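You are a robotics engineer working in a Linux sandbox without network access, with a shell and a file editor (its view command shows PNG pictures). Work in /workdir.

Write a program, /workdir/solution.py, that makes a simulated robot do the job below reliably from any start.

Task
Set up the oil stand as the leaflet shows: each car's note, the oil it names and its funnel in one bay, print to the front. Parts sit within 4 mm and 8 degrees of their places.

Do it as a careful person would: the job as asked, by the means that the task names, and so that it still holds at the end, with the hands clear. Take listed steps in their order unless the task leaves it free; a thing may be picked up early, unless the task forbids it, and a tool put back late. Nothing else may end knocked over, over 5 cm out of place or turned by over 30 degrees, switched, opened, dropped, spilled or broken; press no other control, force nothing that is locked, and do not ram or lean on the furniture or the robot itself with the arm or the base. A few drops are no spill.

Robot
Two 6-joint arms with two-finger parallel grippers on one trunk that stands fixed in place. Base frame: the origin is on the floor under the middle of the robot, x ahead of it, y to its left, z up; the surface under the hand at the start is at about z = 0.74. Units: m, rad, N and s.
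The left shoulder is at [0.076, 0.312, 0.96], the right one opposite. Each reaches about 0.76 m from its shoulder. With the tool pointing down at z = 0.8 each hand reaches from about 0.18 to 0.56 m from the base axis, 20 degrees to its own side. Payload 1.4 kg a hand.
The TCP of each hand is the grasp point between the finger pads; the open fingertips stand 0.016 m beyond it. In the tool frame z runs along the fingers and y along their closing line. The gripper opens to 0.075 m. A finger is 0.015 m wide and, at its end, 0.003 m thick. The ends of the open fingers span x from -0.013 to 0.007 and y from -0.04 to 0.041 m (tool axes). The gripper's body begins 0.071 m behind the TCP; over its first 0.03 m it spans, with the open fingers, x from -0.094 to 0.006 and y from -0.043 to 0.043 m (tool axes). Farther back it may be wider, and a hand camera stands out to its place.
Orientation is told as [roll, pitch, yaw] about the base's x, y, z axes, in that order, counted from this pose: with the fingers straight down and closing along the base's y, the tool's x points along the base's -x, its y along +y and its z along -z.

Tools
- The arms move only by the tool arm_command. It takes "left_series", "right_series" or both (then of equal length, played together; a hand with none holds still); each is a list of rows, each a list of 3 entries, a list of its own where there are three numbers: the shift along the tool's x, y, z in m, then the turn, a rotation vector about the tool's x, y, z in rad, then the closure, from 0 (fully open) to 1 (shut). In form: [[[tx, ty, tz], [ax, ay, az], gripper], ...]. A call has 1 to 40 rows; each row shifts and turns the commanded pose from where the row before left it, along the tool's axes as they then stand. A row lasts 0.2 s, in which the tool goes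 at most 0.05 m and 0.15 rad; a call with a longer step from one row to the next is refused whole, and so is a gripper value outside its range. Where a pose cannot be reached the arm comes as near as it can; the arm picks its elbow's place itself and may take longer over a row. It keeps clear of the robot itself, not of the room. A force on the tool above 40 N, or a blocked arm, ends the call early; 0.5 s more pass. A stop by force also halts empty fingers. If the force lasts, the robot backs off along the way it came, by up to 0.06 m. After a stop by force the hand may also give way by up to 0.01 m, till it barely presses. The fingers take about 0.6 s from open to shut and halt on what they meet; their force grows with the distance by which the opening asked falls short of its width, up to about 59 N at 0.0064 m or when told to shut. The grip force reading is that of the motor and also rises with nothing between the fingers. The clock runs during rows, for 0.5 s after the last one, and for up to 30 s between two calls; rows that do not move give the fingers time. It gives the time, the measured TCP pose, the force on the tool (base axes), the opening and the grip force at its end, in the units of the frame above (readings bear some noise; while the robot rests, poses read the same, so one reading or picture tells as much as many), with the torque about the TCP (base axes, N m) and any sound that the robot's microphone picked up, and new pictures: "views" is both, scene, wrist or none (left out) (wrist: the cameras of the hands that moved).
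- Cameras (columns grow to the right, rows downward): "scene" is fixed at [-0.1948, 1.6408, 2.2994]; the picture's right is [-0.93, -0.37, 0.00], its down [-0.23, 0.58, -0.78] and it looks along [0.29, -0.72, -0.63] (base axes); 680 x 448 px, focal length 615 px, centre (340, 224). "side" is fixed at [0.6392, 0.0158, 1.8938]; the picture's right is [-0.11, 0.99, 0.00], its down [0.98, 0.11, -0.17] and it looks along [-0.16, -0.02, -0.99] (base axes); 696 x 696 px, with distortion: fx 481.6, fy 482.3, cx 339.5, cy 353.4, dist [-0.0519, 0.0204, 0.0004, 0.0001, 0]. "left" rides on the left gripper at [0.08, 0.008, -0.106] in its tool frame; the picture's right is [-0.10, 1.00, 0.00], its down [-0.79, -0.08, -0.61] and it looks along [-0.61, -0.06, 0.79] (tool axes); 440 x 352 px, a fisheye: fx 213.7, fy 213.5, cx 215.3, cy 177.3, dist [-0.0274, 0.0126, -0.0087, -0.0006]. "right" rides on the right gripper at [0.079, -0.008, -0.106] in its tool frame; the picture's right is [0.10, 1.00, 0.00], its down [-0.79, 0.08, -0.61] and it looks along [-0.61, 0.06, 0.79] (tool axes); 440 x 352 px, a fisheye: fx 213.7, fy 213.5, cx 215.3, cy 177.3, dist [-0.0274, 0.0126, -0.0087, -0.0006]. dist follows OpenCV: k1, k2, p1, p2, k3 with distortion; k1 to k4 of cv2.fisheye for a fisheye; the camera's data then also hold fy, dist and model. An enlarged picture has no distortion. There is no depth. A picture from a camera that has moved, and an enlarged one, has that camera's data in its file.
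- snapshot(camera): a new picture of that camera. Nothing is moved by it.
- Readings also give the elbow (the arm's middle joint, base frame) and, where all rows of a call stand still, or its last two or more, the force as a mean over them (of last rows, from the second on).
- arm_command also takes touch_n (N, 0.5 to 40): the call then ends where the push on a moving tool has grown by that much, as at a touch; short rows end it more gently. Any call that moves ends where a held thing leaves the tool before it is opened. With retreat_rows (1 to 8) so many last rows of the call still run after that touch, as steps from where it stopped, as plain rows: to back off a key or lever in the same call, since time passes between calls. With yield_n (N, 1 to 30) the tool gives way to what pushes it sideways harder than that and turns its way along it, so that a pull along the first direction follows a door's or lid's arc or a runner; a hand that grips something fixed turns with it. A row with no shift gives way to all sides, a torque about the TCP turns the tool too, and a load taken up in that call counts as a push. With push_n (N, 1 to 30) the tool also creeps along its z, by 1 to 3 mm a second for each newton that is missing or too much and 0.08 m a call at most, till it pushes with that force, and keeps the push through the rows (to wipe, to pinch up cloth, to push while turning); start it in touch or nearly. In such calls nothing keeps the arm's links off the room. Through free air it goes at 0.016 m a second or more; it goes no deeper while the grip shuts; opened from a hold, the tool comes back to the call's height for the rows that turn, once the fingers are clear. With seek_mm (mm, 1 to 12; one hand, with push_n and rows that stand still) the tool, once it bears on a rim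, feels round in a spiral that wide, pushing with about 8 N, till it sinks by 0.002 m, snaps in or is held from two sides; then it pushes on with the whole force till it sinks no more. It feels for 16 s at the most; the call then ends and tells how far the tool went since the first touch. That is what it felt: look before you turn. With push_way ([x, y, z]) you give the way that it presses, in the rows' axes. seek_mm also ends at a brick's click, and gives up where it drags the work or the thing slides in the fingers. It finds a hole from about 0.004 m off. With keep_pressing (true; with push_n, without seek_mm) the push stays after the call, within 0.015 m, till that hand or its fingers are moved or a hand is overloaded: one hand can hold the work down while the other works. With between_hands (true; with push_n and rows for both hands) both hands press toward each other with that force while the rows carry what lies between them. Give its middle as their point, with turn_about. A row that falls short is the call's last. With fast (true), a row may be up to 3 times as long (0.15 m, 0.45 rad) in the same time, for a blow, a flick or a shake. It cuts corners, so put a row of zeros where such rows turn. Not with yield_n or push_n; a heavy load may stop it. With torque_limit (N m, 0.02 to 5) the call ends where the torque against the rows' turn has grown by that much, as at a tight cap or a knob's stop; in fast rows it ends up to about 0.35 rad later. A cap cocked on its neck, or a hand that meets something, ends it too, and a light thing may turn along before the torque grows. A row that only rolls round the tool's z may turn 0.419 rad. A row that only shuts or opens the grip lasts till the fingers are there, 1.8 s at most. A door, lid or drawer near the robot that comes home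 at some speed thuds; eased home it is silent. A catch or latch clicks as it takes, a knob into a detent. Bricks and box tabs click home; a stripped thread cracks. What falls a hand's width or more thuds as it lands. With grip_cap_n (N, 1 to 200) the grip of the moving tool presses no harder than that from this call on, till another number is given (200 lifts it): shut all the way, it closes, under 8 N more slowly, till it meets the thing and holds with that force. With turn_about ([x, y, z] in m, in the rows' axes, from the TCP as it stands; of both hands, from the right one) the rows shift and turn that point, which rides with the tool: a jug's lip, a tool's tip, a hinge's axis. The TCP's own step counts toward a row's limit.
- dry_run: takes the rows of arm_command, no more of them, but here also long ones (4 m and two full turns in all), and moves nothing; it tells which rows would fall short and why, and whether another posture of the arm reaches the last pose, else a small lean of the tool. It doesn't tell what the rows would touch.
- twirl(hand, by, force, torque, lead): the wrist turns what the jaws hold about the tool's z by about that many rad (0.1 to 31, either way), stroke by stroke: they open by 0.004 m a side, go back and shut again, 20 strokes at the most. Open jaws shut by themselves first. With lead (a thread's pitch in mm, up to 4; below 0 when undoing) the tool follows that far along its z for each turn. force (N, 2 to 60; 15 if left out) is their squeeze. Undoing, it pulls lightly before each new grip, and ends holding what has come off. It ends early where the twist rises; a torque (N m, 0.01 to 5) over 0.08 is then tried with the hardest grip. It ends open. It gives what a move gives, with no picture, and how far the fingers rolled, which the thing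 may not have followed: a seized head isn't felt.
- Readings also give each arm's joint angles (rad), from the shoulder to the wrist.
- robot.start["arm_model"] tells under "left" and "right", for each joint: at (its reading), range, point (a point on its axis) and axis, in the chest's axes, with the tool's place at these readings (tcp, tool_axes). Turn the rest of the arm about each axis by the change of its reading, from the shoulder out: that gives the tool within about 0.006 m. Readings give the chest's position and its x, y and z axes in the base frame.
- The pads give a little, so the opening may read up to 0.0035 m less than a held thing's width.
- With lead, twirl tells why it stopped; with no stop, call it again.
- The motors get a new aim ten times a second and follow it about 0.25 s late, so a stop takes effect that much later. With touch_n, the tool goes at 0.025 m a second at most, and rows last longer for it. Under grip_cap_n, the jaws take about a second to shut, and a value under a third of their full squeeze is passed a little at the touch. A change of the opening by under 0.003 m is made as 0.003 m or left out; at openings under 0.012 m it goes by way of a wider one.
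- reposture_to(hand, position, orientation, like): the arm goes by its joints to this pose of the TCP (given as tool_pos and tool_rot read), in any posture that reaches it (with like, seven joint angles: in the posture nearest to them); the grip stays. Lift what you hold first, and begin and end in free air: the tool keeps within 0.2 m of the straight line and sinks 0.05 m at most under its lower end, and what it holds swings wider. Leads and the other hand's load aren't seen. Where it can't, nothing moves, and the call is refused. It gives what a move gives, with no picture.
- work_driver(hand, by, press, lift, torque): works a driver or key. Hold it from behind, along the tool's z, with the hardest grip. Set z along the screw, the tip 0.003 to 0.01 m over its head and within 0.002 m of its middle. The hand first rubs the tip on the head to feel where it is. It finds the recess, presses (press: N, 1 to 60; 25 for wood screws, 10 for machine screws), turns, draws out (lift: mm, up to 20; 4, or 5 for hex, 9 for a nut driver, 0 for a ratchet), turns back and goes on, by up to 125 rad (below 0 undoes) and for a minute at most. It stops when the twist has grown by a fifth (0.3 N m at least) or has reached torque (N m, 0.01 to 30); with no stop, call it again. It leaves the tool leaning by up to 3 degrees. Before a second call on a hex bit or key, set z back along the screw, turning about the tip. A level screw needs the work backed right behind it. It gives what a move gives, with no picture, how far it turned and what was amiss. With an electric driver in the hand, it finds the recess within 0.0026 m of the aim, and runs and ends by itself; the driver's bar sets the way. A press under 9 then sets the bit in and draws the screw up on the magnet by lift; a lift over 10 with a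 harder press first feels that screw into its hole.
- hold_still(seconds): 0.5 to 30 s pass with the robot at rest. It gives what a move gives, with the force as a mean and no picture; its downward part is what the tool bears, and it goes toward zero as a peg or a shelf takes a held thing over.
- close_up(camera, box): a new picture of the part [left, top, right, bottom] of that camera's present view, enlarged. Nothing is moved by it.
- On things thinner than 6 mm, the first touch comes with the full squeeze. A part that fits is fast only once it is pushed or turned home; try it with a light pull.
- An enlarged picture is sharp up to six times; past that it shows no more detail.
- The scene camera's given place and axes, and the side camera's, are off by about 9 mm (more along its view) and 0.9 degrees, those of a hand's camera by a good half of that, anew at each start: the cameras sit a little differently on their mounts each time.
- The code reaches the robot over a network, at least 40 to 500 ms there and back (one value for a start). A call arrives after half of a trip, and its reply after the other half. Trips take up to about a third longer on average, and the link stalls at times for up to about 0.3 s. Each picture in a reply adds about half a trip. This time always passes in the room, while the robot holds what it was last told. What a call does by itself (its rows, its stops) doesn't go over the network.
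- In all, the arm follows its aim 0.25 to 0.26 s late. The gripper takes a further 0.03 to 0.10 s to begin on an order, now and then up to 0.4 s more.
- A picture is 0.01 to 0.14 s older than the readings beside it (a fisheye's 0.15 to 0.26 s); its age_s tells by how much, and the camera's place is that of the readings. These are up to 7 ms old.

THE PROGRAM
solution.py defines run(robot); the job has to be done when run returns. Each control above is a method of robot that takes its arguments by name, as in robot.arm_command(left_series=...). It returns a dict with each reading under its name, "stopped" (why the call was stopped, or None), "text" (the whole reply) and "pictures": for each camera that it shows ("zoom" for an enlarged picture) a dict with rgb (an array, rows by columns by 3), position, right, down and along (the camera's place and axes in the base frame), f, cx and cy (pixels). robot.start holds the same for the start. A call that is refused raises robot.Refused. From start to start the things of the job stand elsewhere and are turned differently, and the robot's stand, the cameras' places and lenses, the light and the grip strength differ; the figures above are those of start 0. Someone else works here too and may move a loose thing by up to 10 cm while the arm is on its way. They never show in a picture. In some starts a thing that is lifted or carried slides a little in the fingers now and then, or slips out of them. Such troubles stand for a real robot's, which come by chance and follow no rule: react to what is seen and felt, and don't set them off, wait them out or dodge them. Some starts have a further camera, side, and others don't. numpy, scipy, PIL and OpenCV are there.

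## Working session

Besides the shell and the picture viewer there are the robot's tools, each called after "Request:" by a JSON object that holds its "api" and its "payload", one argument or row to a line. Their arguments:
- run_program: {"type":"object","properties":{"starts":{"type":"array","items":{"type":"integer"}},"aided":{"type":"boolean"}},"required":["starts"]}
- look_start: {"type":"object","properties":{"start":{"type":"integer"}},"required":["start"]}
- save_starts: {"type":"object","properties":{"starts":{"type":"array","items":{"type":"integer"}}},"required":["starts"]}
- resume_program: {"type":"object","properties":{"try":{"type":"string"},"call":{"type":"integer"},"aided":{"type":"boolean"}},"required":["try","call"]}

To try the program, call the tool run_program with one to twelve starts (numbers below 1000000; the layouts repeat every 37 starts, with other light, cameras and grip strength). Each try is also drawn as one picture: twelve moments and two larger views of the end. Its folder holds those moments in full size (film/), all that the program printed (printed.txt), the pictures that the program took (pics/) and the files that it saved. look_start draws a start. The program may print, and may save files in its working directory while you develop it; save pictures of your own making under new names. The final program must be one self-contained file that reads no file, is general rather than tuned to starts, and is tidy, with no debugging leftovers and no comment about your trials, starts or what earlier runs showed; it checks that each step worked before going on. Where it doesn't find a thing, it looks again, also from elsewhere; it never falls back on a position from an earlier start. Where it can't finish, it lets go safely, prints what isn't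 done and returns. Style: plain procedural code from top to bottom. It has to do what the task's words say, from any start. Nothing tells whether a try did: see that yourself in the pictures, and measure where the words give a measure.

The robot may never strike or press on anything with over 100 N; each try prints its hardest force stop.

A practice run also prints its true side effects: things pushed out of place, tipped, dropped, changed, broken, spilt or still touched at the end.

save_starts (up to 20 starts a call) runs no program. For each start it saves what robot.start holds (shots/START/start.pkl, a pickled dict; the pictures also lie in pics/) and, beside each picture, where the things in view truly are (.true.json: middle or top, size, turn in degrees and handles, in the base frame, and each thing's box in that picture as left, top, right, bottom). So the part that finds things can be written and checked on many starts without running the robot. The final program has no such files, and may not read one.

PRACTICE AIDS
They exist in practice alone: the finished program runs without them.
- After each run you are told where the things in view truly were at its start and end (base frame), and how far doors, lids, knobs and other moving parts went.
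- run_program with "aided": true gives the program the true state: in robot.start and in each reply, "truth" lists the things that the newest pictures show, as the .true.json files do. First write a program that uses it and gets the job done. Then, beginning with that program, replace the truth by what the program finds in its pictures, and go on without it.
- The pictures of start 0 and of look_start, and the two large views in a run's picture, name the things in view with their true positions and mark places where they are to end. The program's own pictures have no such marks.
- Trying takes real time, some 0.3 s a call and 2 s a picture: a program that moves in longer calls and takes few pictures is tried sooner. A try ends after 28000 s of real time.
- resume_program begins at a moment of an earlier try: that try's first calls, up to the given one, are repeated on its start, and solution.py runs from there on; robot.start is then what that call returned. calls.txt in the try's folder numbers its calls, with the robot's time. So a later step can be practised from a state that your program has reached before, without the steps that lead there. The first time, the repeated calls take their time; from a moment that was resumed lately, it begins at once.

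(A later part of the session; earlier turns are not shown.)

```bash
cd /workdir; tail -c 3000 /tmp/bash_jobs.1000/e0fd1440a12d/stdout; ls; cat fin mk; wc -l p_*.py
```

```text
blf r 2.0 | grf r 1.5 | grey bottle l 0.4 h56 r11 | blue bottle l 0.4 h59 r14 | green bottle r 0.4 h50 r8
19 moves 17 risk 344 172s 
    blue bottle l 4.0 h35 r12 ->[-190  165] | blue bottle l 4.0 h23 r14 ->[-145  165] | drt r 3.3 | drt l inf BAD | grey bottle l 4.3 h59 r37 ->[-145   75] | green bottle r 5.0 h187 r231 ->[-235  165] | fur* r 2.9 | fur l 2.8 h172 | fur l 2.0 h148 | fur l 2.0 h148 | fur l 2.0 h148 | orf r 2.2 | blf r 3.0 | grf r 3.4 | grey bottle l 0.4 h53 r8 | blue bottle l 0.4 h51 r11 | green bottle r 0.6 h50 r31
24 moves 12 risk 149 135s 
    drt l 0.3 | grey bottle l 4.1 h78 r46 ->[-145   75] | blue bottle l 4.0 h65 r27 ->[-145 -150] | green bottle l 4.2 h57 r39 ->[-145  165] | fur* l 1.8 | fur l 0.7 h192 | orf r 2.1 | blf r 1.3 | grf r 1.5 | grey bottle l 0.4 h52 r17 | blue bottle l 0.4 h50 r9 | green bottle l 0.4 h50 r12
0 moves 15 risk 215 116s 
    drt r 2.3 | grey bottle r 4.0 h61 r31 ->[-145   30] | fur l 2.8 h205 | fur r 2.3 h148 | fur r 2.3 h148 | fur r 2.3 h148 | fur r 2.3 h148 | fur r 2.3 h148 | orf r 2.2 | blf r 3.1 | grf r 1.7 | grey bottle l 0.4 h68 r23 | blue bottle l 3.8 h115 r112 ->[-190  -15] | blue bottle r 0.5 h51 r17 | green bottle r 1.5 h60 r31
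32 moves 15 risk 73 96s 
    drt l 2.3 | drt l inf BAD | blue bottle l 4.1 h61 r24 ->[-145   75] | fur l 2.6 h152 | fur l 2.0 h148 | fur l 2.0 h148 | fur l 2.0 h148 | fur l 2.0 h148 | fur l 2.0 h148 | orf r 2.2 | blf r 3.4 | grf r 3.4 | grey bottle l 0.4 h50 r15 | blue bottle l 0.4 h61 r10 | green bottle r 0.7 h59 r24
23 moves 14 risk 325 120s 
    drt l 2.0 | green bottle l 4.0 h58 r26 ->[-145   75] | fur l 1.7 h178 | fur l 1.9 h148 | fur l 1.9 h148 | fur l 1.9 h148 | fur l 1.9 h148 | fur l 1.9 h148 | orf r 2.3 | blf r 3.4 | grf r 3.6 | grey bottle l 0.6 h52 r20 | blue bottle l 0.5 h212 r267 | green bottle l 0.5 h50 r12
7 moves 11 risk 120 128s 
    drt l 0.6 | grey bottle l 4.0 h53 r28 ->[-145 -105] | green bottle r 4.2 h65 r37 ->[-145 -195] | fur* r 0.9 | fur r 0.5 h162 | orf r 2.1 | blf r 1.4 | grf r 2.1 | grey bottle l 0.4 h52 r18 | blue bottle l 0.8 h50 r26 | green bottle r 0.4 h51 r11
15 moves 10 risk 94 143s 
    drt l 0.9 | grey bottle l 4.3 h55 r19 ->[-145   75] | green bottle r 4.5 h55 r24 ->[-145 -150] | fur l 0.6 h231 | orf r 2.1 | blf r 1.9 | grf r 1.7 | grey bottle l 0.5 h51 r15 | blue bottle l 0.7 h52 r24 | green bottle r 0.4 h50 r12
27 moves 11 risk 759 146s 
    drt l 0.3 | grey bottle l 3.9 h174 r284 ->[-145 -105] | green bottle l 4.4 h59 r19 ->[-145  120] | fur* l 2.0 | fur l 0.9 h223 | orf r 2.2 | blf r 1.3 | grf r 1.4 | grey bottle l 0.4 h53 r22 | blue bottle l 1.8 h142 r422 | green bottle l 0.4 h50 r11
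29 moves 12 risk 201 132s 
    drt l 0.3 | blue bottle l 3.7 h81 r34 ->[-190   30] | blue bottle l 3.5 h35 r10 ->[-145  -15] | fur* r 0.5 | fur l 0.4 h152 | orf r 2.1 | blf r 1.3 | grf r 1.5 | grey bottle l 3.2 h112 r101 | blue bottle l 0.4 h50 r4 | green bottle r 3.8 h38 r28 ->[-190  -15] | green bottle l 0.4 h50 r23
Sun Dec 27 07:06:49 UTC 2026
__pycache__
bak
bak2
bak3
d_a.py
d_b.py
d_base.py
d_drop.py
d_drop2.py
d_drop3.py
d_e1.py
d_r.py
d_rr.py
d_survey.py
drop
ex1.py
ex2.py
ex3.py
ex4.py
ex5.py
ex_base.py
fin
final.py
fitstand.py
handview.py
kin0.py
mk
mont.py
o26.txt
o34_0.txt
o34_1.txt
o34_2.txt
o34_3.txt
o34a.txt
o34b.txt
o35.txt
o36.txt
old_grasp.py
p_calib.py
p_find.py
p_geom.py
p_grasp.py
p_head.txt
p_job.py
p_move.py
p_plan.py
p_shapes.py
p_vision.py
piclib.py
pics
pr
res
rng
runs
shots
solution.py
start0
t1.py
t10.py
t11.py
t12.py
t13.py
t14.py
t15.py
t16.py
t17.py
t18.py
t19.py
t2.py
t20.py
t21.py
t22.py
t23.py
t24.py
t25.py
t26.py
t27.py
t28.py
t29.py
t3.py
t30.py
t31.py
t32.py
t33.py
t34.py
t35.py
t36.py
t37.py
t38.py
t4.py
t4e.py
t5.py
t6.py
t7.py
t8.py
t9.py
t9b.py
t_dev.py
t_edit.py
t_run.py
t_run_8605.py
truthlib.py
v
#!/bin/bash
cd /workdir
cat p_head.txt p_geom.py p_shapes.py p_vision.py p_calib.py p_plan.py p_move.py p_find.py p_grasp.py p_job.py \
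 | grep -vE '^ +(note|show)\(|^ +print\(.READ|^ +job\.pics = pics$|^ +pic\.met = found\.met$' | python -c "
import sys,re
s=sys.stdin.read(); s=re.sub(r'\n{4,}','\n\n\n',s); s=re.sub(r'([^\n])\n+# -----',r'\1\n\n\n# -----',s); sys.stdout.write(s)" > ${1:-solution.py}
python -m py_compile ${1:-solution.py}
#!/bin/bash
cd /workdir
parts=$(ls -U p_geom.py p_shapes.py p_vision.py p_calib.py p_plan.py p_move.py p_find.py p_grasp.py p_job.py 2>/dev/null)
if [ "$1" = sol ]; then shift; cat $parts "$@" > solution.py; python -m py_compile solution.py
else t=$1; shift; cat $parts t_dev.py $t > t_run_$$.py; OMP_NUM_THREADS=1 OPENBLAS_NUM_THREADS=1 python t_run_$$.py "$@"; rm t_run_$$.py; fi
   104 p_calib.py
   359 p_find.py
   137 p_geom.py
   341 p_grasp.py
   310 p_job.py
   188 p_move.py
   229 p_plan.py
   250 p_shapes.py
   177 p_vision.py
  2095 total
```

```bash
cd /workdir; cat p_grasp.py
```

```text
# ---------------------------------------------------------------- choosing grasps


def grasps(points, yaws, leans, pad, cost=0.0):
    """Tool poses, closing level, that put a point of the pads on one of the given points; and a cost for each."""
    points = vec(*points) * MM
    index, yaw, lean = dots(range(len(points)), np.radians(yaws), np.radians(leans)).T
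    at = points[index.astype(int)]
    poses = shift(at) @ turn(Z, yaw) @ turn(Y, -lean) @ pose(DOWN) @ shift(-vec(*pad) * MM)
    return poses, cost + 0.4 * lean ** 2 + 400 * at[:, 1] ** 2


def side_grasps(walls, offsets, tip_height, leans):
    """Grasps that close along a thing's x, with the lowest corner of the fingertips at a height."""
    poses, costs = grasps([(x, y, tip_height) for x in walls for y in offsets], (-90, 90), leans, (1.2, 0, 16))
    return shift(0.0062 * np.abs(poses[:, 2, :1]) * Z) @ poses, costs


def edge_grasps(yaw):
    """Grasps of a note by two opposite edges, with the fingertips on the bench if it lies there on either face."""
    poses, costs = side_grasps((0,), (-12, 0, 12), 0, range(-30, 46, 5))
    return np.concatenate([inv(turn(Z, yaw) @ rest) @ poses for rest in RESTS["note"]]), np.tile(costs, 2) + 0.5


def hooks():
    """Poses of the shut fingers in the rail's middle hole, and a cost for each."""
    tilt, yaw = np.radians(dots(range(0, 41, 10), range(0, 360, 15)).T)
    return shift(0.004 * Z) @ turn(Y, tilt) @ turn(Z, yaw) @ pose(DOWN) @ shift(-FINGER_TIP * Z), 2 * tilt ** 2


def leanings(hinge, *degrees):
    """Ways to let a thing go leaning toward the robot, about an edge at x = hinge; and a cost for each."""
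    return shift(hinge * MM * X) @ turn(Y, -np.radians(degrees)) @ shift(-hinge * MM * X), 0.25 * np.arange(len(degrees)) ** 2


def handling(options, width, wide, release, force, settings=None, tipping=np.zeros((3, 3)), probes=(), by_tips=False):
    """A way to hold a thing: its width in the fingers, their opening on the way to it and on letting go, their
    force, and the poses in which it may be let go in its place (none: it is not lifted).
    It is tipped about a corner by some degrees and enters some way inward. A thing that would swing in the
    fingers is not rubbed into its place but tried at some probes beside. The very tips may have to hold it."""
    return SimpleNamespace(grasps=options[0], costs=options[1], width=width * MM, wide=wide * MM, release=release * MM,
                           force=force, settings=settings, probes=vec(*probes) * MM, by_tips=by_tips,
                           tipping=vec(*tipping) * vec(MM, np.pi / 180, MM)[:, None])


ROLLS = np.radians(np.arange(-150, 181, 30))
SEAT_DEPTH = {"tray": 0.006, "rail": 0.017, "funnel": 0.088, "bottle": 0.018, "note": 0.0105}
SAFE_FALL = {"tray": 0.005, "rail": 0.0125, "funnel": 0.04, "bottle": 0.008, "note": 0.005}
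INTO_HOLE = (turn(Z, ROLLS), 0.6 * np.abs(ROLLS)), np.zeros((3, 3)), (9 * X, 9 * Y, -9 * X, -9 * Y)
RIM_GRASPS = grasps([(0, 0, 140.5)], [*range(45, 136, 5), *range(225, 316, 5)], range(-75, 91, 5), (-2, 0, 4))
CARRYING = {
    "tray": handling(side_grasps((-23.5, 23.5), range(-40, 41, 10), 9, range(-30, 46, 5)), 2.5, 16, 6, 40,
                     leanings(-24.5, 0, 3, 6), ((-24.5, 102.5, 0), (-2.5, -6, 0), (4.5, -5.5, -2.5))),
    "rail": handling(side_grasps((0,), range(-60, 61, 10), 2.5, range(-30, 51, 5)), 40, 54, 50, 50, leanings(-7, 0, 4, 8, 12)),
    "funnel": handling(RIM_GRASPS, 56, 73, 66, 15, *INTO_HOLE),
    "bottle": handling(grasps([(0, 0, 137)], range(0, 360, 10), range(-16, 81, 8), (-0.5, 0, 7)), 30, 52, 42, 45, leanings(0, 0)),
    "note": handling(side_grasps((0,), (0, -10, 10), 36, range(-30, 51, 5)), 2, 18, 8, 30,
                     leanings(0, 6.5), ((0, 34, 0), (-9, 0, 0), (0, -4, 3))),
}
# Further ways to hold a thing that has fallen: a funnel by its tab or its spout, a bottle by its body, a note by its edges.
ASLANT, NOT_INTO_PLACE = (*range(-150, -29, 15), *range(30, 151, 15)), (turn(Z, [0]), vec(np.inf))
PINCHING = handling(edge_grasps(np.pi / 2), 68, 75, 75, 14, NOT_INTO_PLACE, by_tips=True)
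BY_TAB = grasps([(0, -5, 140.5)], [*range(-25, 26, 10), *range(155, 206, 10)], range(-80, 91, 10), (-2, 0, 4), 0.7)
BY_SPOUT = grasps([(0, 0, 74)], range(0, 360, 20), (-120, -90, -60, 60, 90, 120), (0, 0, 8))
BY_CAP = [grasps([(0, 0, 137)], range(0, 360, pitch), leans, (-0.5, 0, 7))
          for pitch, leans in ((15, (-90, -75, -60, -45, 90)), (30, ASLANT[:4] + ASLANT[-4:]))]
BY_BODY = [grasps(dots([0], [0], (25, 45, 65, 85)), yaws, ASLANT, (0, 0, 7)) for yaws in ((0, 180), (90, 270))]
SALVAGING = {
    "funnel": [handling(BY_TAB, 66, 75, 75, 15, *INTO_HOLE), handling(BY_SPOUT, 18, 36, 30, 20, NOT_INTO_PLACE)],
    "bottle": [handling(BY_CAP[0], 30, 52, 42, 45, leanings(0, 0)), handling(BY_CAP[1], 30, 52, 42, 45, NOT_INTO_PLACE),
               handling(BY_BODY[0], 58, 75, 70, 30, NOT_INTO_PLACE), handling(BY_BODY[1], 42, 62, 54, 30, NOT_INTO_PLACE)],
    "note": [PINCHING, handling(edge_grasps(0), 48, 62, 62, 14, NOT_INTO_PLACE, by_tips=True)],
}
TWISTING, DRAGGING = handling(RIM_GRASPS, 56, 66, 64, 10), handling(hooks(), 0, 0, 0, 10)
STAND_OFF, LIFT, EXTRA_MOVE, HANDY = 0.045, 0.022, 3.0, vec(-0.17, 0, 0)


def sunk(thing, T):
    """How deep a thing at T may sit in the stand or in the rack."""
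    return SEAT_DEPTH[thing.kind] * (lowest(thing, T) > 0.002 and abs(T[2, 2]) > 0.7)


def clear_height(thing, hold, T):
    """How far a thing is lifted from T."""
    return LIFT + sunk(thing, T) if hold.settings else 0.0


def reach_costs(arm, hold, T, height):
    """Postures at each grasp, backed off from it and lifted, and their cost by the joints' ranges."""
    tools, balls = T[..., None, :, :] @ hold.grasps, hand_balls(hold.width)
    balls = balls[ConvexHull(balls[:, :3]).vertices]
    ok = (tools[..., 2, :3] @ balls[:, :3].T - balls[:, 3]).min(-1) + tools[..., 2, 3] > -0.002
    q, slack, tools = np.zeros((3, *ok.shape, 6)), np.zeros((3, *ok.shape)), tools[ok]
    q[:, ok], slack[:, ok] = joints_for(arm, np.array([tools, tools @ shift(-STAND_OFF * Z), shift(height * Z) @ tools]))
    slack = slack.min(0)
    return q, np.where(slack > 0.035, 2.5 * np.exp(-np.maximum(slack, 0) / 0.12), np.inf)


def grasp_costs(job, thing, hold, T, taking=True):
    """The cost of every grasp for taking or leaving a thing at T, for one hand after the other.

    It is infinite where there is no room, and high where the thing does not show on the way to it."""
    height, bodies, result = clear_height(thing, hold, T), scenery(job, thing), []
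    loose, tight = hand_balls(hold.wide if taking else hold.release), hand_balls(hold.width)
    skin = apply(T, thing.form["skin"][::len(thing.form["skin"]) // 13])
    tips = loose[:, 2] > -0.025
    checks = (1, loose[~tips], 0, [(T, thing.form["solids"])]), (2, tight[~tips], 0, []), (1, loose[tips], 0.002, [])
    lifted = max(gaps(bodies, skin_balls(thing, shift(height * Z) @ T)).min(), 0.001) if height else FAR
    for arm in job.arms.values():
        q, costs = reach_costs(arm, hold, T, height)
        ok, least = np.flatnonzero(np.isfinite(costs)), np.full(len(costs), lifted)
        for way, own, leeway, others in checks:
            for t in (0, 1, 0.5):
                gap = room(arm, q[0, ok] * (1 - t) + q[way, ok] * t, bodies + others, own).min(1)
                least[ok] = np.minimum(least[ok], 4 * (gap + leeway) if leeway else gap)
                ok = ok[least[ok] > 0]
        if taking and len(ok):
            eyes = (tool_at(arm, q[1, ok]) @ arm.mount)[:, :3, 3]
            costs[ok] += 5 * hidden_from(eyes, skin, bodies_of(job, thing)).mean(1) ** 3
        result.append(costs + np.where(least > 0, 2.5 * np.exp(-np.maximum(least, 0) / 0.005), np.inf))
    return np.concatenate(result)


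def own_costs(job, thing, hold):
    """The cost of every grasp in itself, for one hand after the other. Grasps like those that went wrong cost more."""
    costs = {hand: hold.costs.copy() for hand in job.arms}
    for move in thing.setbacks:
        far, angle = apart(move.grasp, hold.grasps)
        costs[move.arm.hand] += np.exp(-(far / 0.02) ** 2 - (angle / 0.3) ** 2)
    return np.concatenate(list(costs.values()))


def new_move(job, thing, ways, k, target, cost):
    hold, arm, grasp = [(hold, arm, grasp) for hold in ways for arm in job.arms.values() for grasp in hold.grasps][k]
    return SimpleNamespace(thing=thing, hold=hold, arm=arm, grasp=grasp, origin=thing.T, target=target, cost=cost, unseen=False)


def setting_costs(job, thing, hold):
    """For every grasp, the cost of setting a thing into its place, and the pose in which it is let go.

    A note that is held by its side edges gets there by way of the other hand."""
    poses = thing.goal @ hold.settings[0]
    if hold is PINCHING:
        return np.full(2 * len(hold.grasps), EXTRA_MOVE), poses.repeat(2 * len(hold.grasps), 0)
    costs = np.array([grasp_costs(job, thing, hold, T, False) for T in poses]) + hold.settings[1][:, None]
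    return costs.min(0), poses[costs.argmin(0)]


def are_free(job, thing, poses, margin):
    """Which of these poses on the bench have room for the thing."""
    skin = skin_balls(thing, poses)[:, ::3]
    return on_bench(skin, 0.75 * margin).all(1) & (gaps(scenery(job, thing)[1:], skin).min(1) > margin)


def free_stops(job, thing):
    """Poses in which a thing can be set down for a while, the handiest first.

    They are its free slots if it is a note, and spots on the bench, where it rests as usual or as it now does."""
    stops = np.zeros((0, 4, 4))
    if thing.kind == "note":
        notes = [(t.T, t.form["solids"]) for t in job.things.values() if t.kind == "note" and t is not thing]
        slots = [T for T in seats_for(job, thing) if gaps(notes, skin_balls(thing, T)).min() > 0.005]
        stops = np.array([T @ U for T in slots for U in ABOUT_FACE])
    spots = bench_grid(0.045)
    spots = spots[(spots[:, 0] < 0.12) & (spots[:, 1] > -0.3)]
    spots = spots[np.argsort(np.linalg.norm(spots - HANDY, axis=1))]
    rests = thing.rests[np.unique([0, (thing.rests[:, 2, :3] @ thing.T[2, :3]).argmax()])]
    rests = shift(-middle_of(thing, rests) * (1, 1, 0)) @ rests
    poses = (shift(spots)[:, None, None] @ turn(Z, np.arange(0, 2 * np.pi, np.pi / 6))[:, None] @ rests).reshape(-1, 4, 4)
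    return np.concatenate([stops.reshape(-1, 4, 4), poses[are_free(job, thing, poses, 0.02)]])


def resting_place(job, arm, hold, origin, tried):
    """Where the held thing can be put down as it now sits in the fingers: where it came from, or else near by."""
    thing, hand = arm.held, list(job.arms).index(arm.hand)
    as_held = altered(hold, grasps=inv(thing.in_hand)[None])
    poses = np.concatenate([[origin], free_stops(job, thing)])[int(not can_rest(job, thing, origin)):]
    costs = reach_costs(arm, as_held, poses, LIFT)[1][:, 0] + 5 * apart(poses, origin)[0]
    best = poses[np.argsort(costs + sum(apart(poses, T)[0] < 0.05 for T in tried))[:40]]
    return next((T for T in best if grasp_costs(job, thing, as_held, T, False)[hand] < 2), best[0])


def cheapest_chain(here, via, there, own):
    """From the costs of all grasps here, at each stop, there and in themselves: the cost of the cheapest way
    by one to four stops, its first grasp, and its stops."""
    onward, choices = there + own, []
    for _ in range(4):
        from_stop = via + onward
        by_stop = own + via + EXTRA_MOVE + from_stop.min(1)[:, None]
        choices.append((by_stop.argmin(0), from_stop.argmin(1), onward < there + own))
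        onward = np.minimum(there + own, by_stop.min(0))
    total = here + by_stop.min(0)
    k, chain = total.argmin(), []
    for stop_for, grasp_at, goes_on in choices[::-1]:
        chain.append(stop_for[k])
        k = grasp_at[chain[-1]]
        if not goes_on[k]:
            break
    return total.min(), total.argmin(), chain


def plan_carry(job, thing, later=None, shunned=()):
    """The next move of a thing on its way to its place. Its cost is infinite where there is no way.

    If no grasp serves for the whole way, it goes by way of stops. With `later`, the job as it
    will stand at the thing's turn, it is only brought to a stop from which it can go on then.
    Stops near the shunned points cost more."""
    def costs_at(scene, T):
        return np.concatenate([grasp_costs(scene, thing, hold, T) for hold in ways])

    ways = [CARRYING[thing.kind], *(SALVAGING.get(thing.kind, []) if thing.fallen else [])]
    here, own = costs_at(job, thing.T), np.concatenate([own_costs(job, thing, hold) for hold in ways])
    there, settings = (np.concatenate(column) for column in zip(*[setting_costs(later or job, thing, hold) for hold in ways]))
    direct = here + own + there + (np.inf if later else 0)
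    stops = free_stops(job, thing)[:700000 // len(own)] if direct.min() > EXTRA_MOVE + 1 else []
    if len(stops):
        via = np.hstack([reach_costs(arm, hold, stops, LIFT)[1] for hold in ways for arm in job.arms.values()])
        spots = middle_of(thing, stops)[:, None, :2]
        via += 1.5 * np.linalg.norm(spots - HANDY[:2], axis=-1)
        via += sum(2 * (np.linalg.norm(spots - point[:2], axis=-1) < 0.13) for point in shunned)
        unchecked = np.ones(len(stops), bool)
        for tries in range(80):
            cost, k, chain = cheapest_chain(here, via + 0.04 * tries * unchecked[:, None], there, own)
            if cost >= direct.min():
                break
            if not unchecked[chain].any():
                return new_move(job, thing, ways, k, stops[chain[0]], cost)
            for stop in np.intersect1d(chain, np.flatnonzero(unchecked)):
                for scene in filter(None, (job, later)):
                    via[stop] = np.maximum(via[stop], costs_at(scene, stops[stop]))
            unchecked[chain] = False
    k = direct.argmin()
    return new_move(job, thing, ways, k, settings[k], direct[k])


def poses_in_air(job, arm):
    """Poses between the arms at which the held thing can be held up, and a cost for each."""
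    middles = HANDY + (0, job.trunk[1, 3], 0.2) + RANDOM.normal(size=(6000, 3)) * 0.04
    poses = pose(Rotation.random(6000, RANDOM).as_matrix(), middles)
    q, slack = joints_for(arm, poses @ inv(arm.held.in_hand))
    poses, q = poses[slack > 0.25], q[slack > 0.25]
    free = room(arm, q, scenery(job, arm.held), own_balls(arm)).min(1) > 0.025
    return poses, np.where(free, 0.1 * np.abs(q - arm.q).sum(1), np.inf)


def plan_passing(job, giver):
    """The move by which the other hand takes a held note by its faces. It starts from a pose in the air."""
    thing, taker, hold = giver.held, other_arm(job, giver), CARRYING["note"]
    onward, settings = setting_costs(job, thing, hold)
    busy = np.repeat([arm is giver for arm in job.arms.values()], len(hold.grasps))
    onward = np.where(busy, np.inf, onward + own_costs(job, thing, hold))
    poses, costs = poses_in_air(job, giver)
    q = joints_for(giver, poses @ inv(thing.in_hand))[0]
    costs += (np.tile(reach_costs(taker, hold, poses, 0)[1], 2) + onward).min(1)
    moves = []
    for i in np.argsort(costs)[:16]:
        solids = as_solids(arm_balls(giver, q[i], hand_balls(giver.width)) + (0, 0, 0, 0.01))
        scene = altered(job, things={**job.things, "arm": SimpleNamespace(name="arm", T=np.eye(4), form={"solids": solids})})
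        total = costs[i] + onward + grasp_costs(scene, thing, hold, poses[i])
        moves.append(new_move(job, thing, [hold], total.argmin(), settings[total.argmin()], total.min()))
        moves[-1].origin = poses[i]
    return min(moves, key=lambda move: move.cost)


def plan_slide(job, thing, hold, path, rest):
    """The move that slides a thing along a path of poses as far as pays, given the cost of the rest from each."""
    costs = np.maximum.accumulate([grasp_costs(job, thing, hold, T) for T in path])
    costs = (costs + own_costs(job, thing, hold) + np.array(rest)[:, None])[1:]
    i, k = np.unravel_index(costs.argmin(), costs.shape)
    return new_move(job, thing, [hold], k, path[i + 1], costs[i, k])


def plan_twist(job, funnel):
    """The move that turns a funnel in its hole, as far toward its proper turn as one grasp allows."""
    angle = rotvec(inv(funnel.goal) @ funnel.T)[2]
    angles = np.linspace(angle, 0, 2 + int(abs(angle) / 0.25))
    path = np.concatenate([[funnel.T], funnel.goal @ turn(Z, angles[1:])])
    return plan_slide(job, funnel, TWISTING, path, 3 * np.sqrt(np.abs(angles)))


def plan_drag(job, rail):
    """The move that draws the rail over the bench, away from the robot, to where it can be gripped."""
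    hold, moves = CARRYING["rail"], []
    onward = own_costs(job, rail, hold) + setting_costs(job, rail, hold)[0]
    for way in (X, unit(X + Y), unit(X - Y)):
        path = shift(np.arange(0, 0.1, 0.012)[:, None] * way) @ rail.T
        free = np.minimum.accumulate(np.r_[True, are_free(job, rail, path[1:], 0.004)])
        rest = [(grasp_costs(job, rail, hold, T) + onward).min() if ok else np.inf for T, ok in zip(path, free)]
        moves.append(plan_slide(job, rail, DRAGGING, path, rest))
    return min(moves, key=lambda move: move.cost)


def foresee(job, count):
    """The job as it will stand when so many parts are set."""
    things = [altered(t, T=t.goal) if i < count else t for i, t in enumerate(job.things.values())]
    return altered(job, things={t.name: t for t in things})


def plan_clearing(job, part):
    """The move that takes a bottle aside before this part, or None.

    That is one that has fallen, or would have to be lifted over the rail, or would be in the part's way or hard to get at after it."""
    def taking(scene, thing):
        return grasp_costs(scene, thing, CARRYING[thing.kind], thing.T)

    def effort(left_out):
        scene = altered(job, things={n: t for n, t in job.things.items() if n not in left_out})
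        here, there = taking(scene, part), setting_costs(scene, part, CARRYING[part.kind])[0]
        return min((here + there).min(), here.min() + there.min() + EXTRA_MOVE * (1 if part.kind in UPRIGHT else 3), 20)

    names = list(job.things)
    now = names.index(part.name)
    bottles = [t for t in list(job.things.values())[now + 1:] if t.kind == "bottle" and t.goal is not None]
    aside = []
    for bottle in bottles:
        behind = bottle.T[0, 3] > 0 and abs(bottle.T[1, 3]) < 0.15
        before, after, last = (taking(foresee(job, count), bottle).min() for count in (now, now + 1, names.index(bottle.name)))
        fallen = bottle.T[2, 2] < 0.95 or in_stand(bottle, bottle.T)
        if fallen or behind and part.kind == "rail" or last > 1.2 and after > before + 0.3:
            aside.append(bottle)
    if bottles and effort([]) > effort([t.name for t in bottles]) + 0.9:
        aside += sorted(bottles, key=lambda bottle: -effort([t.name for t in bottles if t is not bottle]))[:1]
    moves = (plan_carry(job, bottle, foresee(job, names.index(bottle.name)), [middle_of(part, part.T)]) for bottle in aside)
    return next((move for move in moves if np.isfinite(move.cost) and apart(move.origin, move.target)[0] > 0.04), None)


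def hangs(thing):
    """Whether a thing is a funnel that hangs in its own hole, however it is turned."""
    return thing.kind == "funnel" and np.linalg.norm(apply(inv(thing.goal) @ thing.T, 0.087 * Z[None]) - 0.087 * Z) < 0.007


def next_move(job, part):
    if hangs(part):
        return plan_twist(job, part)
    move = plan_clearing(job, part) or plan_carry(job, part)
    if move.thing.kind == "rail" and move.cost > EXTRA_MOVE and not in_stand(part, part.T):
        drag = plan_drag(job, part)
        return drag if drag.cost + 0.5 < move.cost else move
    return move
```

```bash
cd /workdir; cat d_drop3.py; echo ------; cat d_a.py; echo -----; cat p_job.py; cat pr
```

```text
_send2=send
def send(job,arm,poses,**o):
    t=arm.held
    if t is None or not DROP.get(t.name) or len(poses)<3: return _send2(job,arm,poses,**o)
    k=DROP[t.name][0]
    if k>=len(poses):
        DROP[t.name][0]-=len(poses); return _send2(job,arm,poses,**o)
    DROP[t.name].pop(0)
    if k>0: _send2(job,arm,poses[:k])
    arm.closure=float(np.clip(1-(arm.width+0.007)/OPENING,0,1))
    _send2(job,arm,list(poses[k:k+1])+[poses[k]]*2)
    arm.closure=1.0; _send2(job,arm,[arm.aim]*3)
    print('   STOP forced drop call',DBG.calls,t.name,'from',centre_of(t,t.T),'width %.1f'%(arm.width*1e3))
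    raise Setback('the held thing left the tool')

_run2=run
_righted=righted
def righted(job,note,pics,T):
    T=_righted(job,note,pics,T)
    tr=DBG.truth.get(true_name(note))
    if T[2,0]>0.6 and T[2,3]<0.06 and not getattr(note,'spoilt',False) and not any(a.held for a in job.arms.values()):
        m=shift(.024*Z); note.spoilt=True; T=T@m@turn(X,np.pi)@inv(m); note.T=T; print('   STOP forced flip',DBG.calls)
    return T
def run(robot):
    rng=np.random.default_rng(int(robot.start['left_tool_pos'][0]*1e4+robot.start['right_tool_pos'][0]*1e7))
    for t in new_things().values():
        if t.goal is not None and rng.random()<ODDS[t.kind]: DROP[t.name]=[int(rng.integers(*ROWS[t.kind]))]
    print('PLAN drops',DROP)
    _run2(robot)
DROP={}
ODDS=dict(tray=0,rail=0,funnel=0,bottle=1,note=0)
ROWS=dict(tray=(6,30),rail=(6,34),funnel=(6,60),bottle=(10,38),note=(8,24))
------
_run=run
_new_job=new_job
def new_job(robot):
    DBG.job=_new_job(robot); return DBG.job
def run(robot):
    try: _run(Spy(robot))
    except Exception: traceback.print_exc(file=sys.stdout)
    finish(DBG.job)
    print('CPU %.0f CLOCK %.0f CALLS %d'%(time.process_time(),DBG.clock,DBG.calls))
-----


# ---------------------------------------------------------------- picking and placing


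def grip(job, arm, width, **options):
    arm.closure = float(np.clip(1 - width / OPENING, 0, 1))
    send(job, arm, [arm.aim], **options)


def holds(arm, hold):
    return arm.closure == 1 and (hold.width == 0 or max(hold.width - 0.006, 0.0003) < arm.width < hold.width + 0.004)


def take_hold(job, move):
    """Go to a thing, see that it is still there, and shut the fingers on it."""
    thing, arm, hold = move.thing, move.arm, move.hold
    park(job, other_arm(job, arm))
    grip(job, arm, hold.wide)
    travel(job, arm, joints_for(arm, thing.T @ move.grasp @ shift(-STAND_OFF * Z))[0])
    pics = [look(job, arm)]
    found = measure(job, thing, pics, thing.T)
    T, clear = facing(job, thing, pics, found.T)
    if thing.kind not in ("tray", "rail") and clear > CLEAR and apart(T, found.T)[1] > 0.1:
        found = measure(job, thing, pics, T)
    note("pre-grasp", thing, found)
    far, angle = apart(found.T @ move.grasp, thing.T @ move.grasp)
    found_again = any(last.unseen and has_stayed(thing, last.origin) for last in thing.setbacks[-1:])
    if (found.match > SURE / 2 or found.met > 0.7 and found.count > 40) and far < 0.008 and angle < 0.2:
        thing.T = move.origin = found.T
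    elif found.match > SURE or not found_again:
        move.unseen = True
        raise Setback(f"the {thing.name} is not where it was")
    tool = thing.T @ move.grasp
    near = tool @ shift(-0.02 * Z)
    settle(job, arm, near, tool[:3, 2], near[None, :3, 3], 0.0015)
    deeper = 0.003 * hold.by_tips * np.sign(move.grasp[0, 2]) * thing.T[:3, 0]
    glide(job, arm, shift(deeper) @ tool, touching=hold.by_tips)
    grip(job, arm, 0, grip_cap_n=hold.force)
    note("gripped", thing, None, arm, tool)
    if not holds(arm, hold):
        raise Setback(f"the fingers missed the {thing.name}")
    arm.held, thing.in_hand = thing, shift((inv(tool_at(arm, arm.q)) @ tool)[:3, 3] * (1, 0, 1)) @ inv(move.grasp)


def watch(job, arm):
    """A picture of the held thing from the other hand, in a list, if that can get a view of it."""
    thing, other = arm.held, other_arm(job, arm)
    points, toward = apply(thing.T, thing.form["skin"][::3]), -1.5 * thing.T[:3, 0] * (thing.kind == "note")
    pics = look_at(job, other, points, [], thing, toward) if is_parked(other) else [look(job, other)]
    return [blot(pic, [apply(arm.pic.tool, hull) for hull in hand_hulls(arm.width)], 5) for pic in pics]


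def check_hold(arm, hold):
    if not holds(arm, hold):
        raise Setback(f"the {arm.held.name} has slipped from the fingers")


def look_in_hand(job, arm, hold):
    """See how the held thing sits in the fingers.

    The other hand looks too where the thing has slid, and at an upright note, whose slant the holding hand cannot see."""
    thing, pics = arm.held, [look(job, arm)]
    check_hold(arm, hold)
    found = first_good(thing, fits_in_hand(job, thing, pics, arm.pic.tool, hold))
    note("in hand", thing, found, arm)
    slid = np.linalg.norm(apply(found.T - thing.T, thing.form["skin"]), axis=1).max() > 0.007
    if slid or found.match < SURE / 1.5 or thing.kind == "note" and thing.T[2, 2] > 0.7 or not is_parked(other_arm(job, arm)):
        pics += watch(job, arm)
        found = first_good(thing, fits_in_hand(job, thing, pics, arm.pic.tool, hold))
        note("watched", thing, found, arm)
    if found.match > SURE / 1.5 and (len(pics) == 2 or hold is not CARRYING["note"]):
        thing.T, thing.in_hand = found.T, inv(arm.pic.tool) @ found.T


def lower(job, arm, hold, tool, rim):
    """Let the held thing down past a rim, which is so high over its goal, and tell whether it went.

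    If it meets the rim, it is rubbed about there, or lifted and tried beside."""
    depth = min(0.3 * rim, 0.006)
    over, on, under = (shift((rim + k * depth) * Z) @ tool for k in (1, -1, -2.3))
    zigzag = vec((0.7, 0, 0), (-1, 0, 0), (1, 0.7, 0), (-1, 0.7, 0), (1, -0.7, 0), (-1, -0.7, 0), (0, 0, 0))
    probing = [(0.2, [over, *(shift(probe) @ [over, under])]) for probe in hold.probes]
    rubbing = [(0.15, [on, *(shift(k * depth * zigzag) @ on), under]) for k in (1.1, 1.6)]
    for pace, stops in [(0.2, [under]), *(probing or rubbing)]:
        glide(job, arm, *stops, pace=pace, touching=True)
        note("down %d" % len(stops), arm.held, None, arm, tool)
        if (tool_at(arm, arm.q) - tool)[2, 3] < rim - depth:
            return True
    return False


def hold_over(job, arm, hold, T, target):
    """Bring the held thing to rest at a pose over its target, by what the camera sees."""
    thing, skin = arm.held, arm.held.form["skin"]
    for _ in range(2):
        look_in_hand(job, arm, hold)
        if room(arm, nearest_joints(arm, target @ inv(thing.in_hand)), scenery(job, thing), hand_balls(arm.width)).min() < -0.006:
            raise Setback(f"the {thing.name} sits so in the fingers that they have no room")
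        settle(job, arm, T @ inv(thing.in_hand), -Z, apply(T, skin[skin[:, 2] < 0.001]), 0.001)
        note("hover", thing, None, arm, T @ inv(thing.in_hand))
    if apart(thing.T, T)[0] > 0.012:
        raise Setback(f"the {arm.hand} arm does not get the {thing.name} over its place")


def is_down(thing, target, rim):
    miss = middle_of(thing, thing.T) - middle_of(thing, target)
    beside = rim > 0 and thing.kind != "funnel" and np.hypot(*(thing.T - target)[:2, 3]) > 0.006
    return miss[2] < (SAFE_FALL[thing.kind] if rim else 0.005) and np.hypot(*miss[:2]) < 0.012 and not beside


def place(job, arm, hold, target):
    """Set the held thing down, and see that it is down.

    Into a tight place it goes with one corner first, which is then drawn to the walls."""
    thing, rim, side = arm.held, sunk(arm.held, target), SIDE[arm.hand] * np.sign(target[0, 0])
    corner, tilt, inward = hold.tipping * (rim > 0) * vec((1, side, 1), (side, 1, 1), (1, side, 1))
    tipped, inward = target @ shift(corner) @ spin(tilt) @ shift(-corner), target[:3, :3].round() @ inward
    entry, pressed = shift(inward * (1, 1, 0)) @ tipped, shift(inward * (-1.2, -1.2, 1))
    way = [shift(inward) @ tipped, pressed @ tipped, pressed @ target] if inward.any() else []
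    above = shift(clear_height(thing, hold, target) * Z) @ target
    park(job, other_arm(job, arm))
    travel(job, arm, nearest_joints(arm, above @ inv(thing.in_hand)))
    for _ in range(3):
        hold_over(job, arm, hold, shift((rim + 0.008) * Z) @ entry, target)
        hand = inv(thing.in_hand)
        if rim < 0.008 or lower(job, arm, hold, entry @ hand, rim):
            glide(job, arm, *([*way, shift(-0.002 * Z) @ target] @ hand), pace=0.22, touching=True)
            note("bottom", thing, None, arm, target @ hand)
            look_in_hand(job, arm, hold)
            if is_down(thing, target, rim):
                return
        glide(job, arm, shift(clear_height(thing, hold, target) * Z) @ tool_at(arm, arm.q))
    raise Setback(f"the {thing.name} does not go into its place")


def let_go(job, arm, hold, target=None):
    """Leave the weight to the support, open the fingers and draw them back."""
    tool = tool_at(arm, arm.q)
    if arm.held:
        arm.held.T, arm.held = tool @ arm.held.in_hand if in_stand(arm.held, target) else target, None
    glide(job, arm, tool, touching=True)
    grip(job, arm, max(hold.release, arm.width + hold.release - hold.width) if arm.closure == 1 else arm.width)
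    glide(job, arm, tool @ shift(-STAND_OFF * Z))


def read_note(job, arm, hold):
    """Show the print of a note that lay on its face to the other hand, to tell its head from its foot."""
    thing, other = arm.held, other_arm(job, arm)
    poses, costs = poses_in_air(job, arm)
    costs += 4 * poses[:, :3, 0] @ unit(2 * Z + SIDE[other.hand] * Y)
    travel(job, arm, joints_for(arm, poses[costs.argmin()] @ inv(thing.in_hand))[0])
    look_in_hand(job, arm, hold)
    pics = []
    while len(pics) < 3 and abs(print_votes(job, thing, pics, thing.T)) < 0.8:
        park(job, other)
        pics.append(other.pic if watch(job, arm) else arm.pic)
    print('READ', len(pics), mmdeg(inv(thing.T) @ righted(job, thing, pics, thing.T)), print_votes(job, thing, pics, thing.T), true_of(thing))
    thing.T = righted(job, thing, pics, thing.T)
    thing.in_hand = inv(arm.pic.tool) @ thing.T
    park(job, other)


def pass_over(job, giver, pinch):
    """Hold a note up for the other hand, which takes it by its faces. The job's move is then that hand's."""
    if giver.held.in_hand[2, 0] < 0:
        read_note(job, giver, pinch)
    move = plan_passing(job, giver)
    show(move)
    if not np.isfinite(move.cost):
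        raise Setback(f"the {move.thing.name} cannot be passed to the other hand")
    travel(job, giver, joints_for(giver, move.origin @ inv(move.thing.in_hand))[0])
    look_in_hand(job, giver, pinch)
    try:
        take_hold(job, move)
    except Setback:
        if apart(tool_at(move.arm, move.arm.q), move.thing.T @ move.grasp)[0] < STAND_OFF:
            let_go(job, move.arm, move.hold)
        raise
    job.move, giver.held = move, None
    let_go(job, giver, pinch)


def carry_out(job):
    move = job.move
    thing, arm, hold = move.thing, move.arm, move.hold
    take_hold(job, move)
    if hold is DRAGGING:
        glide(job, arm, move.target @ move.grasp, touching=True)
    elif hold is TWISTING:
        glide(job, arm, shift(0.005 * Z) @ move.target @ inv(thing.in_hand))
        look_in_hand(job, arm, hold)
        for height in (0.005, -0.002):
            glide(job, arm, shift(height * Z) @ move.target @ inv(thing.in_hand), touching=height < 0)
        note("bottom", thing, None, arm, move.target @ inv(thing.in_hand))
    else:
        glide(job, arm, shift(clear_height(thing, hold, thing.T) * Z) @ thing.T @ inv(thing.in_hand))
        check_hold(arm, hold)
        if hold is PINCHING and sunk(thing, move.target):
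            pass_over(job, arm, hold)
        place(job, job.move.arm, job.move.hold, job.move.target)
    let_go(job, job.move.arm, job.move.hold, job.move.target)
    find(job, thing, [look(job, a) for a in job.arms.values() if not is_parked(a)])


def put_back(job):
    """Put down what is still held, where it came from if that can be, and get the hand free."""
    thing, arm, hold, target, tried = job.move.thing, job.move.arm, job.move.hold, job.move.origin, []
    send(job, arm, [arm.aim])
    while arm.held and holds(arm, hold) and hold.settings and len(tried) < 3:
        try:
            tried.append(target := resting_place(job, arm, hold, job.move.origin, tried))
            glide(job, arm, shift(LIFT * Z) @ tool_at(arm, arm.q))
            place(job, arm, hold, target)
            break
        except Setback as setback:
            print(setback)
    if arm.held and not holds(arm, hold):
        arm.held, thing.fallen = None, True
    if arm.closure == 1:
        let_go(job, arm, hold, target)


def recover(job):
    put_back(job)
    find(job, job.move.thing, [look(job, job.move.arm)])


def is_set(part):
    """Whether a part is down in its seat, which then leaves it no more play than is allowed, and faces the right way."""
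    if part.T is None:
        return False
    move = middle_of(part, part.T) - middle_of(part, part.goal)
    angles = np.degrees(rotvec(part.T @ inv(part.goal)))
    height, limits = {"tray": (0.0018, (5, 5, 6)), "rail": (0.004, (8, 8, 15)), "bottle": (0.004, (8, 8, 15)),
                      "funnel": (0.005, (9, 9, 5.5 if part.done else 3.5)), "note": (0.004, (7, 18, 15))}[part.kind]
    return np.linalg.norm(move[:2]) < 0.006 and move[2] < height and (np.abs(angles) < limits).all()


def set_part(job, part):
    """Make one move after the other until a part is seen in its place. If there is no move, look at it anew."""
    for _ in range(16):
        part.done = is_set(part)
        if part.done:
            part.T, part.fallen = part.goal if part.kind in UPRIGHT else part.T, False
            return
        job.move = next_move(job, part)
        show(job.move)
        if not np.isfinite(job.move.cost):
            part.fallen = True
            find(job, part, [])
            break
        try:
            carry_out(job)
        except Setback as setback:
            print(setback)
            job.move.thing.setbacks.append(job.move)
            insist(recover, job)
    raise Setback(f"the {part.name} could not be set")


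def all_still_set(job, parts):
    """Look over the stand with both hands, and find in these pictures the parts that a touch could have moved."""
    loose = [part for part in parts if part.kind not in ("tray", "rail")]
    points, pics = np.vstack([apply(part.T, part.form["marks"][::6, :3]) for part in loose]), []
    for arm in job.arms.values():
        pics += look_at(job, arm, points, pics, toward=unit(2 * Z - X))
    for part in loose:
        find(job, part, pics)
    return all(is_set(part) for part in parts)


def new_job(robot):
    return SimpleNamespace(robot=robot, arms={hand: new_arm(robot.start, hand) for hand in SIDE}, things=new_things(),
                           searching=True, trunk=shift(-AHEAD), move=None)


def set_all(job, parts):
    """Set the parts in their order, and see at the end that they all still are."""
    for checks in range(4):
        for part in parts:
            insist(set_part, job, part)
        if checks == 3 or all_still_set(job, parts):
            return


def withdraw(job, arm):
    """Put down what the hand still holds, and take it clear of the bench."""
    if arm.held:
        put_back(job)
    if arm.sightings:
        park(job, arm)


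def run(robot):
    job = new_job(robot)
    parts = [thing for thing in job.things.values() if thing.goal is not None]
    try:
        find_all(job)
        for last in ("green funnel", "green note"):
            set_all(job, parts[:list(job.things).index(last) + 1])
    except Setback as setback:
        print(setback)
    for arm in job.arms.values():
        try:
            insist(withdraw, job, arm)
        except Setback as setback:
            print(f"Not done: the {arm.hand} hand is not clear: {setback}")
    missing = [part.name for part in parts if not is_set(part)]
    print("Not done: " + ", ".join(missing) if missing else "The oil stand is set up.")
#!/bin/bash
# pr run [grep pattern]
grep -v "^ *File\|^    \|Traceback\|^\.$\|^$\|^====" /workdir/runs/$1/printed.txt | grep -E "${2:-.}" | grep -v measuring | sed 's/  */ /g; s/\[ /[/g; s/ \]/]/g; s/\. / /g' | cut -c1-200
```

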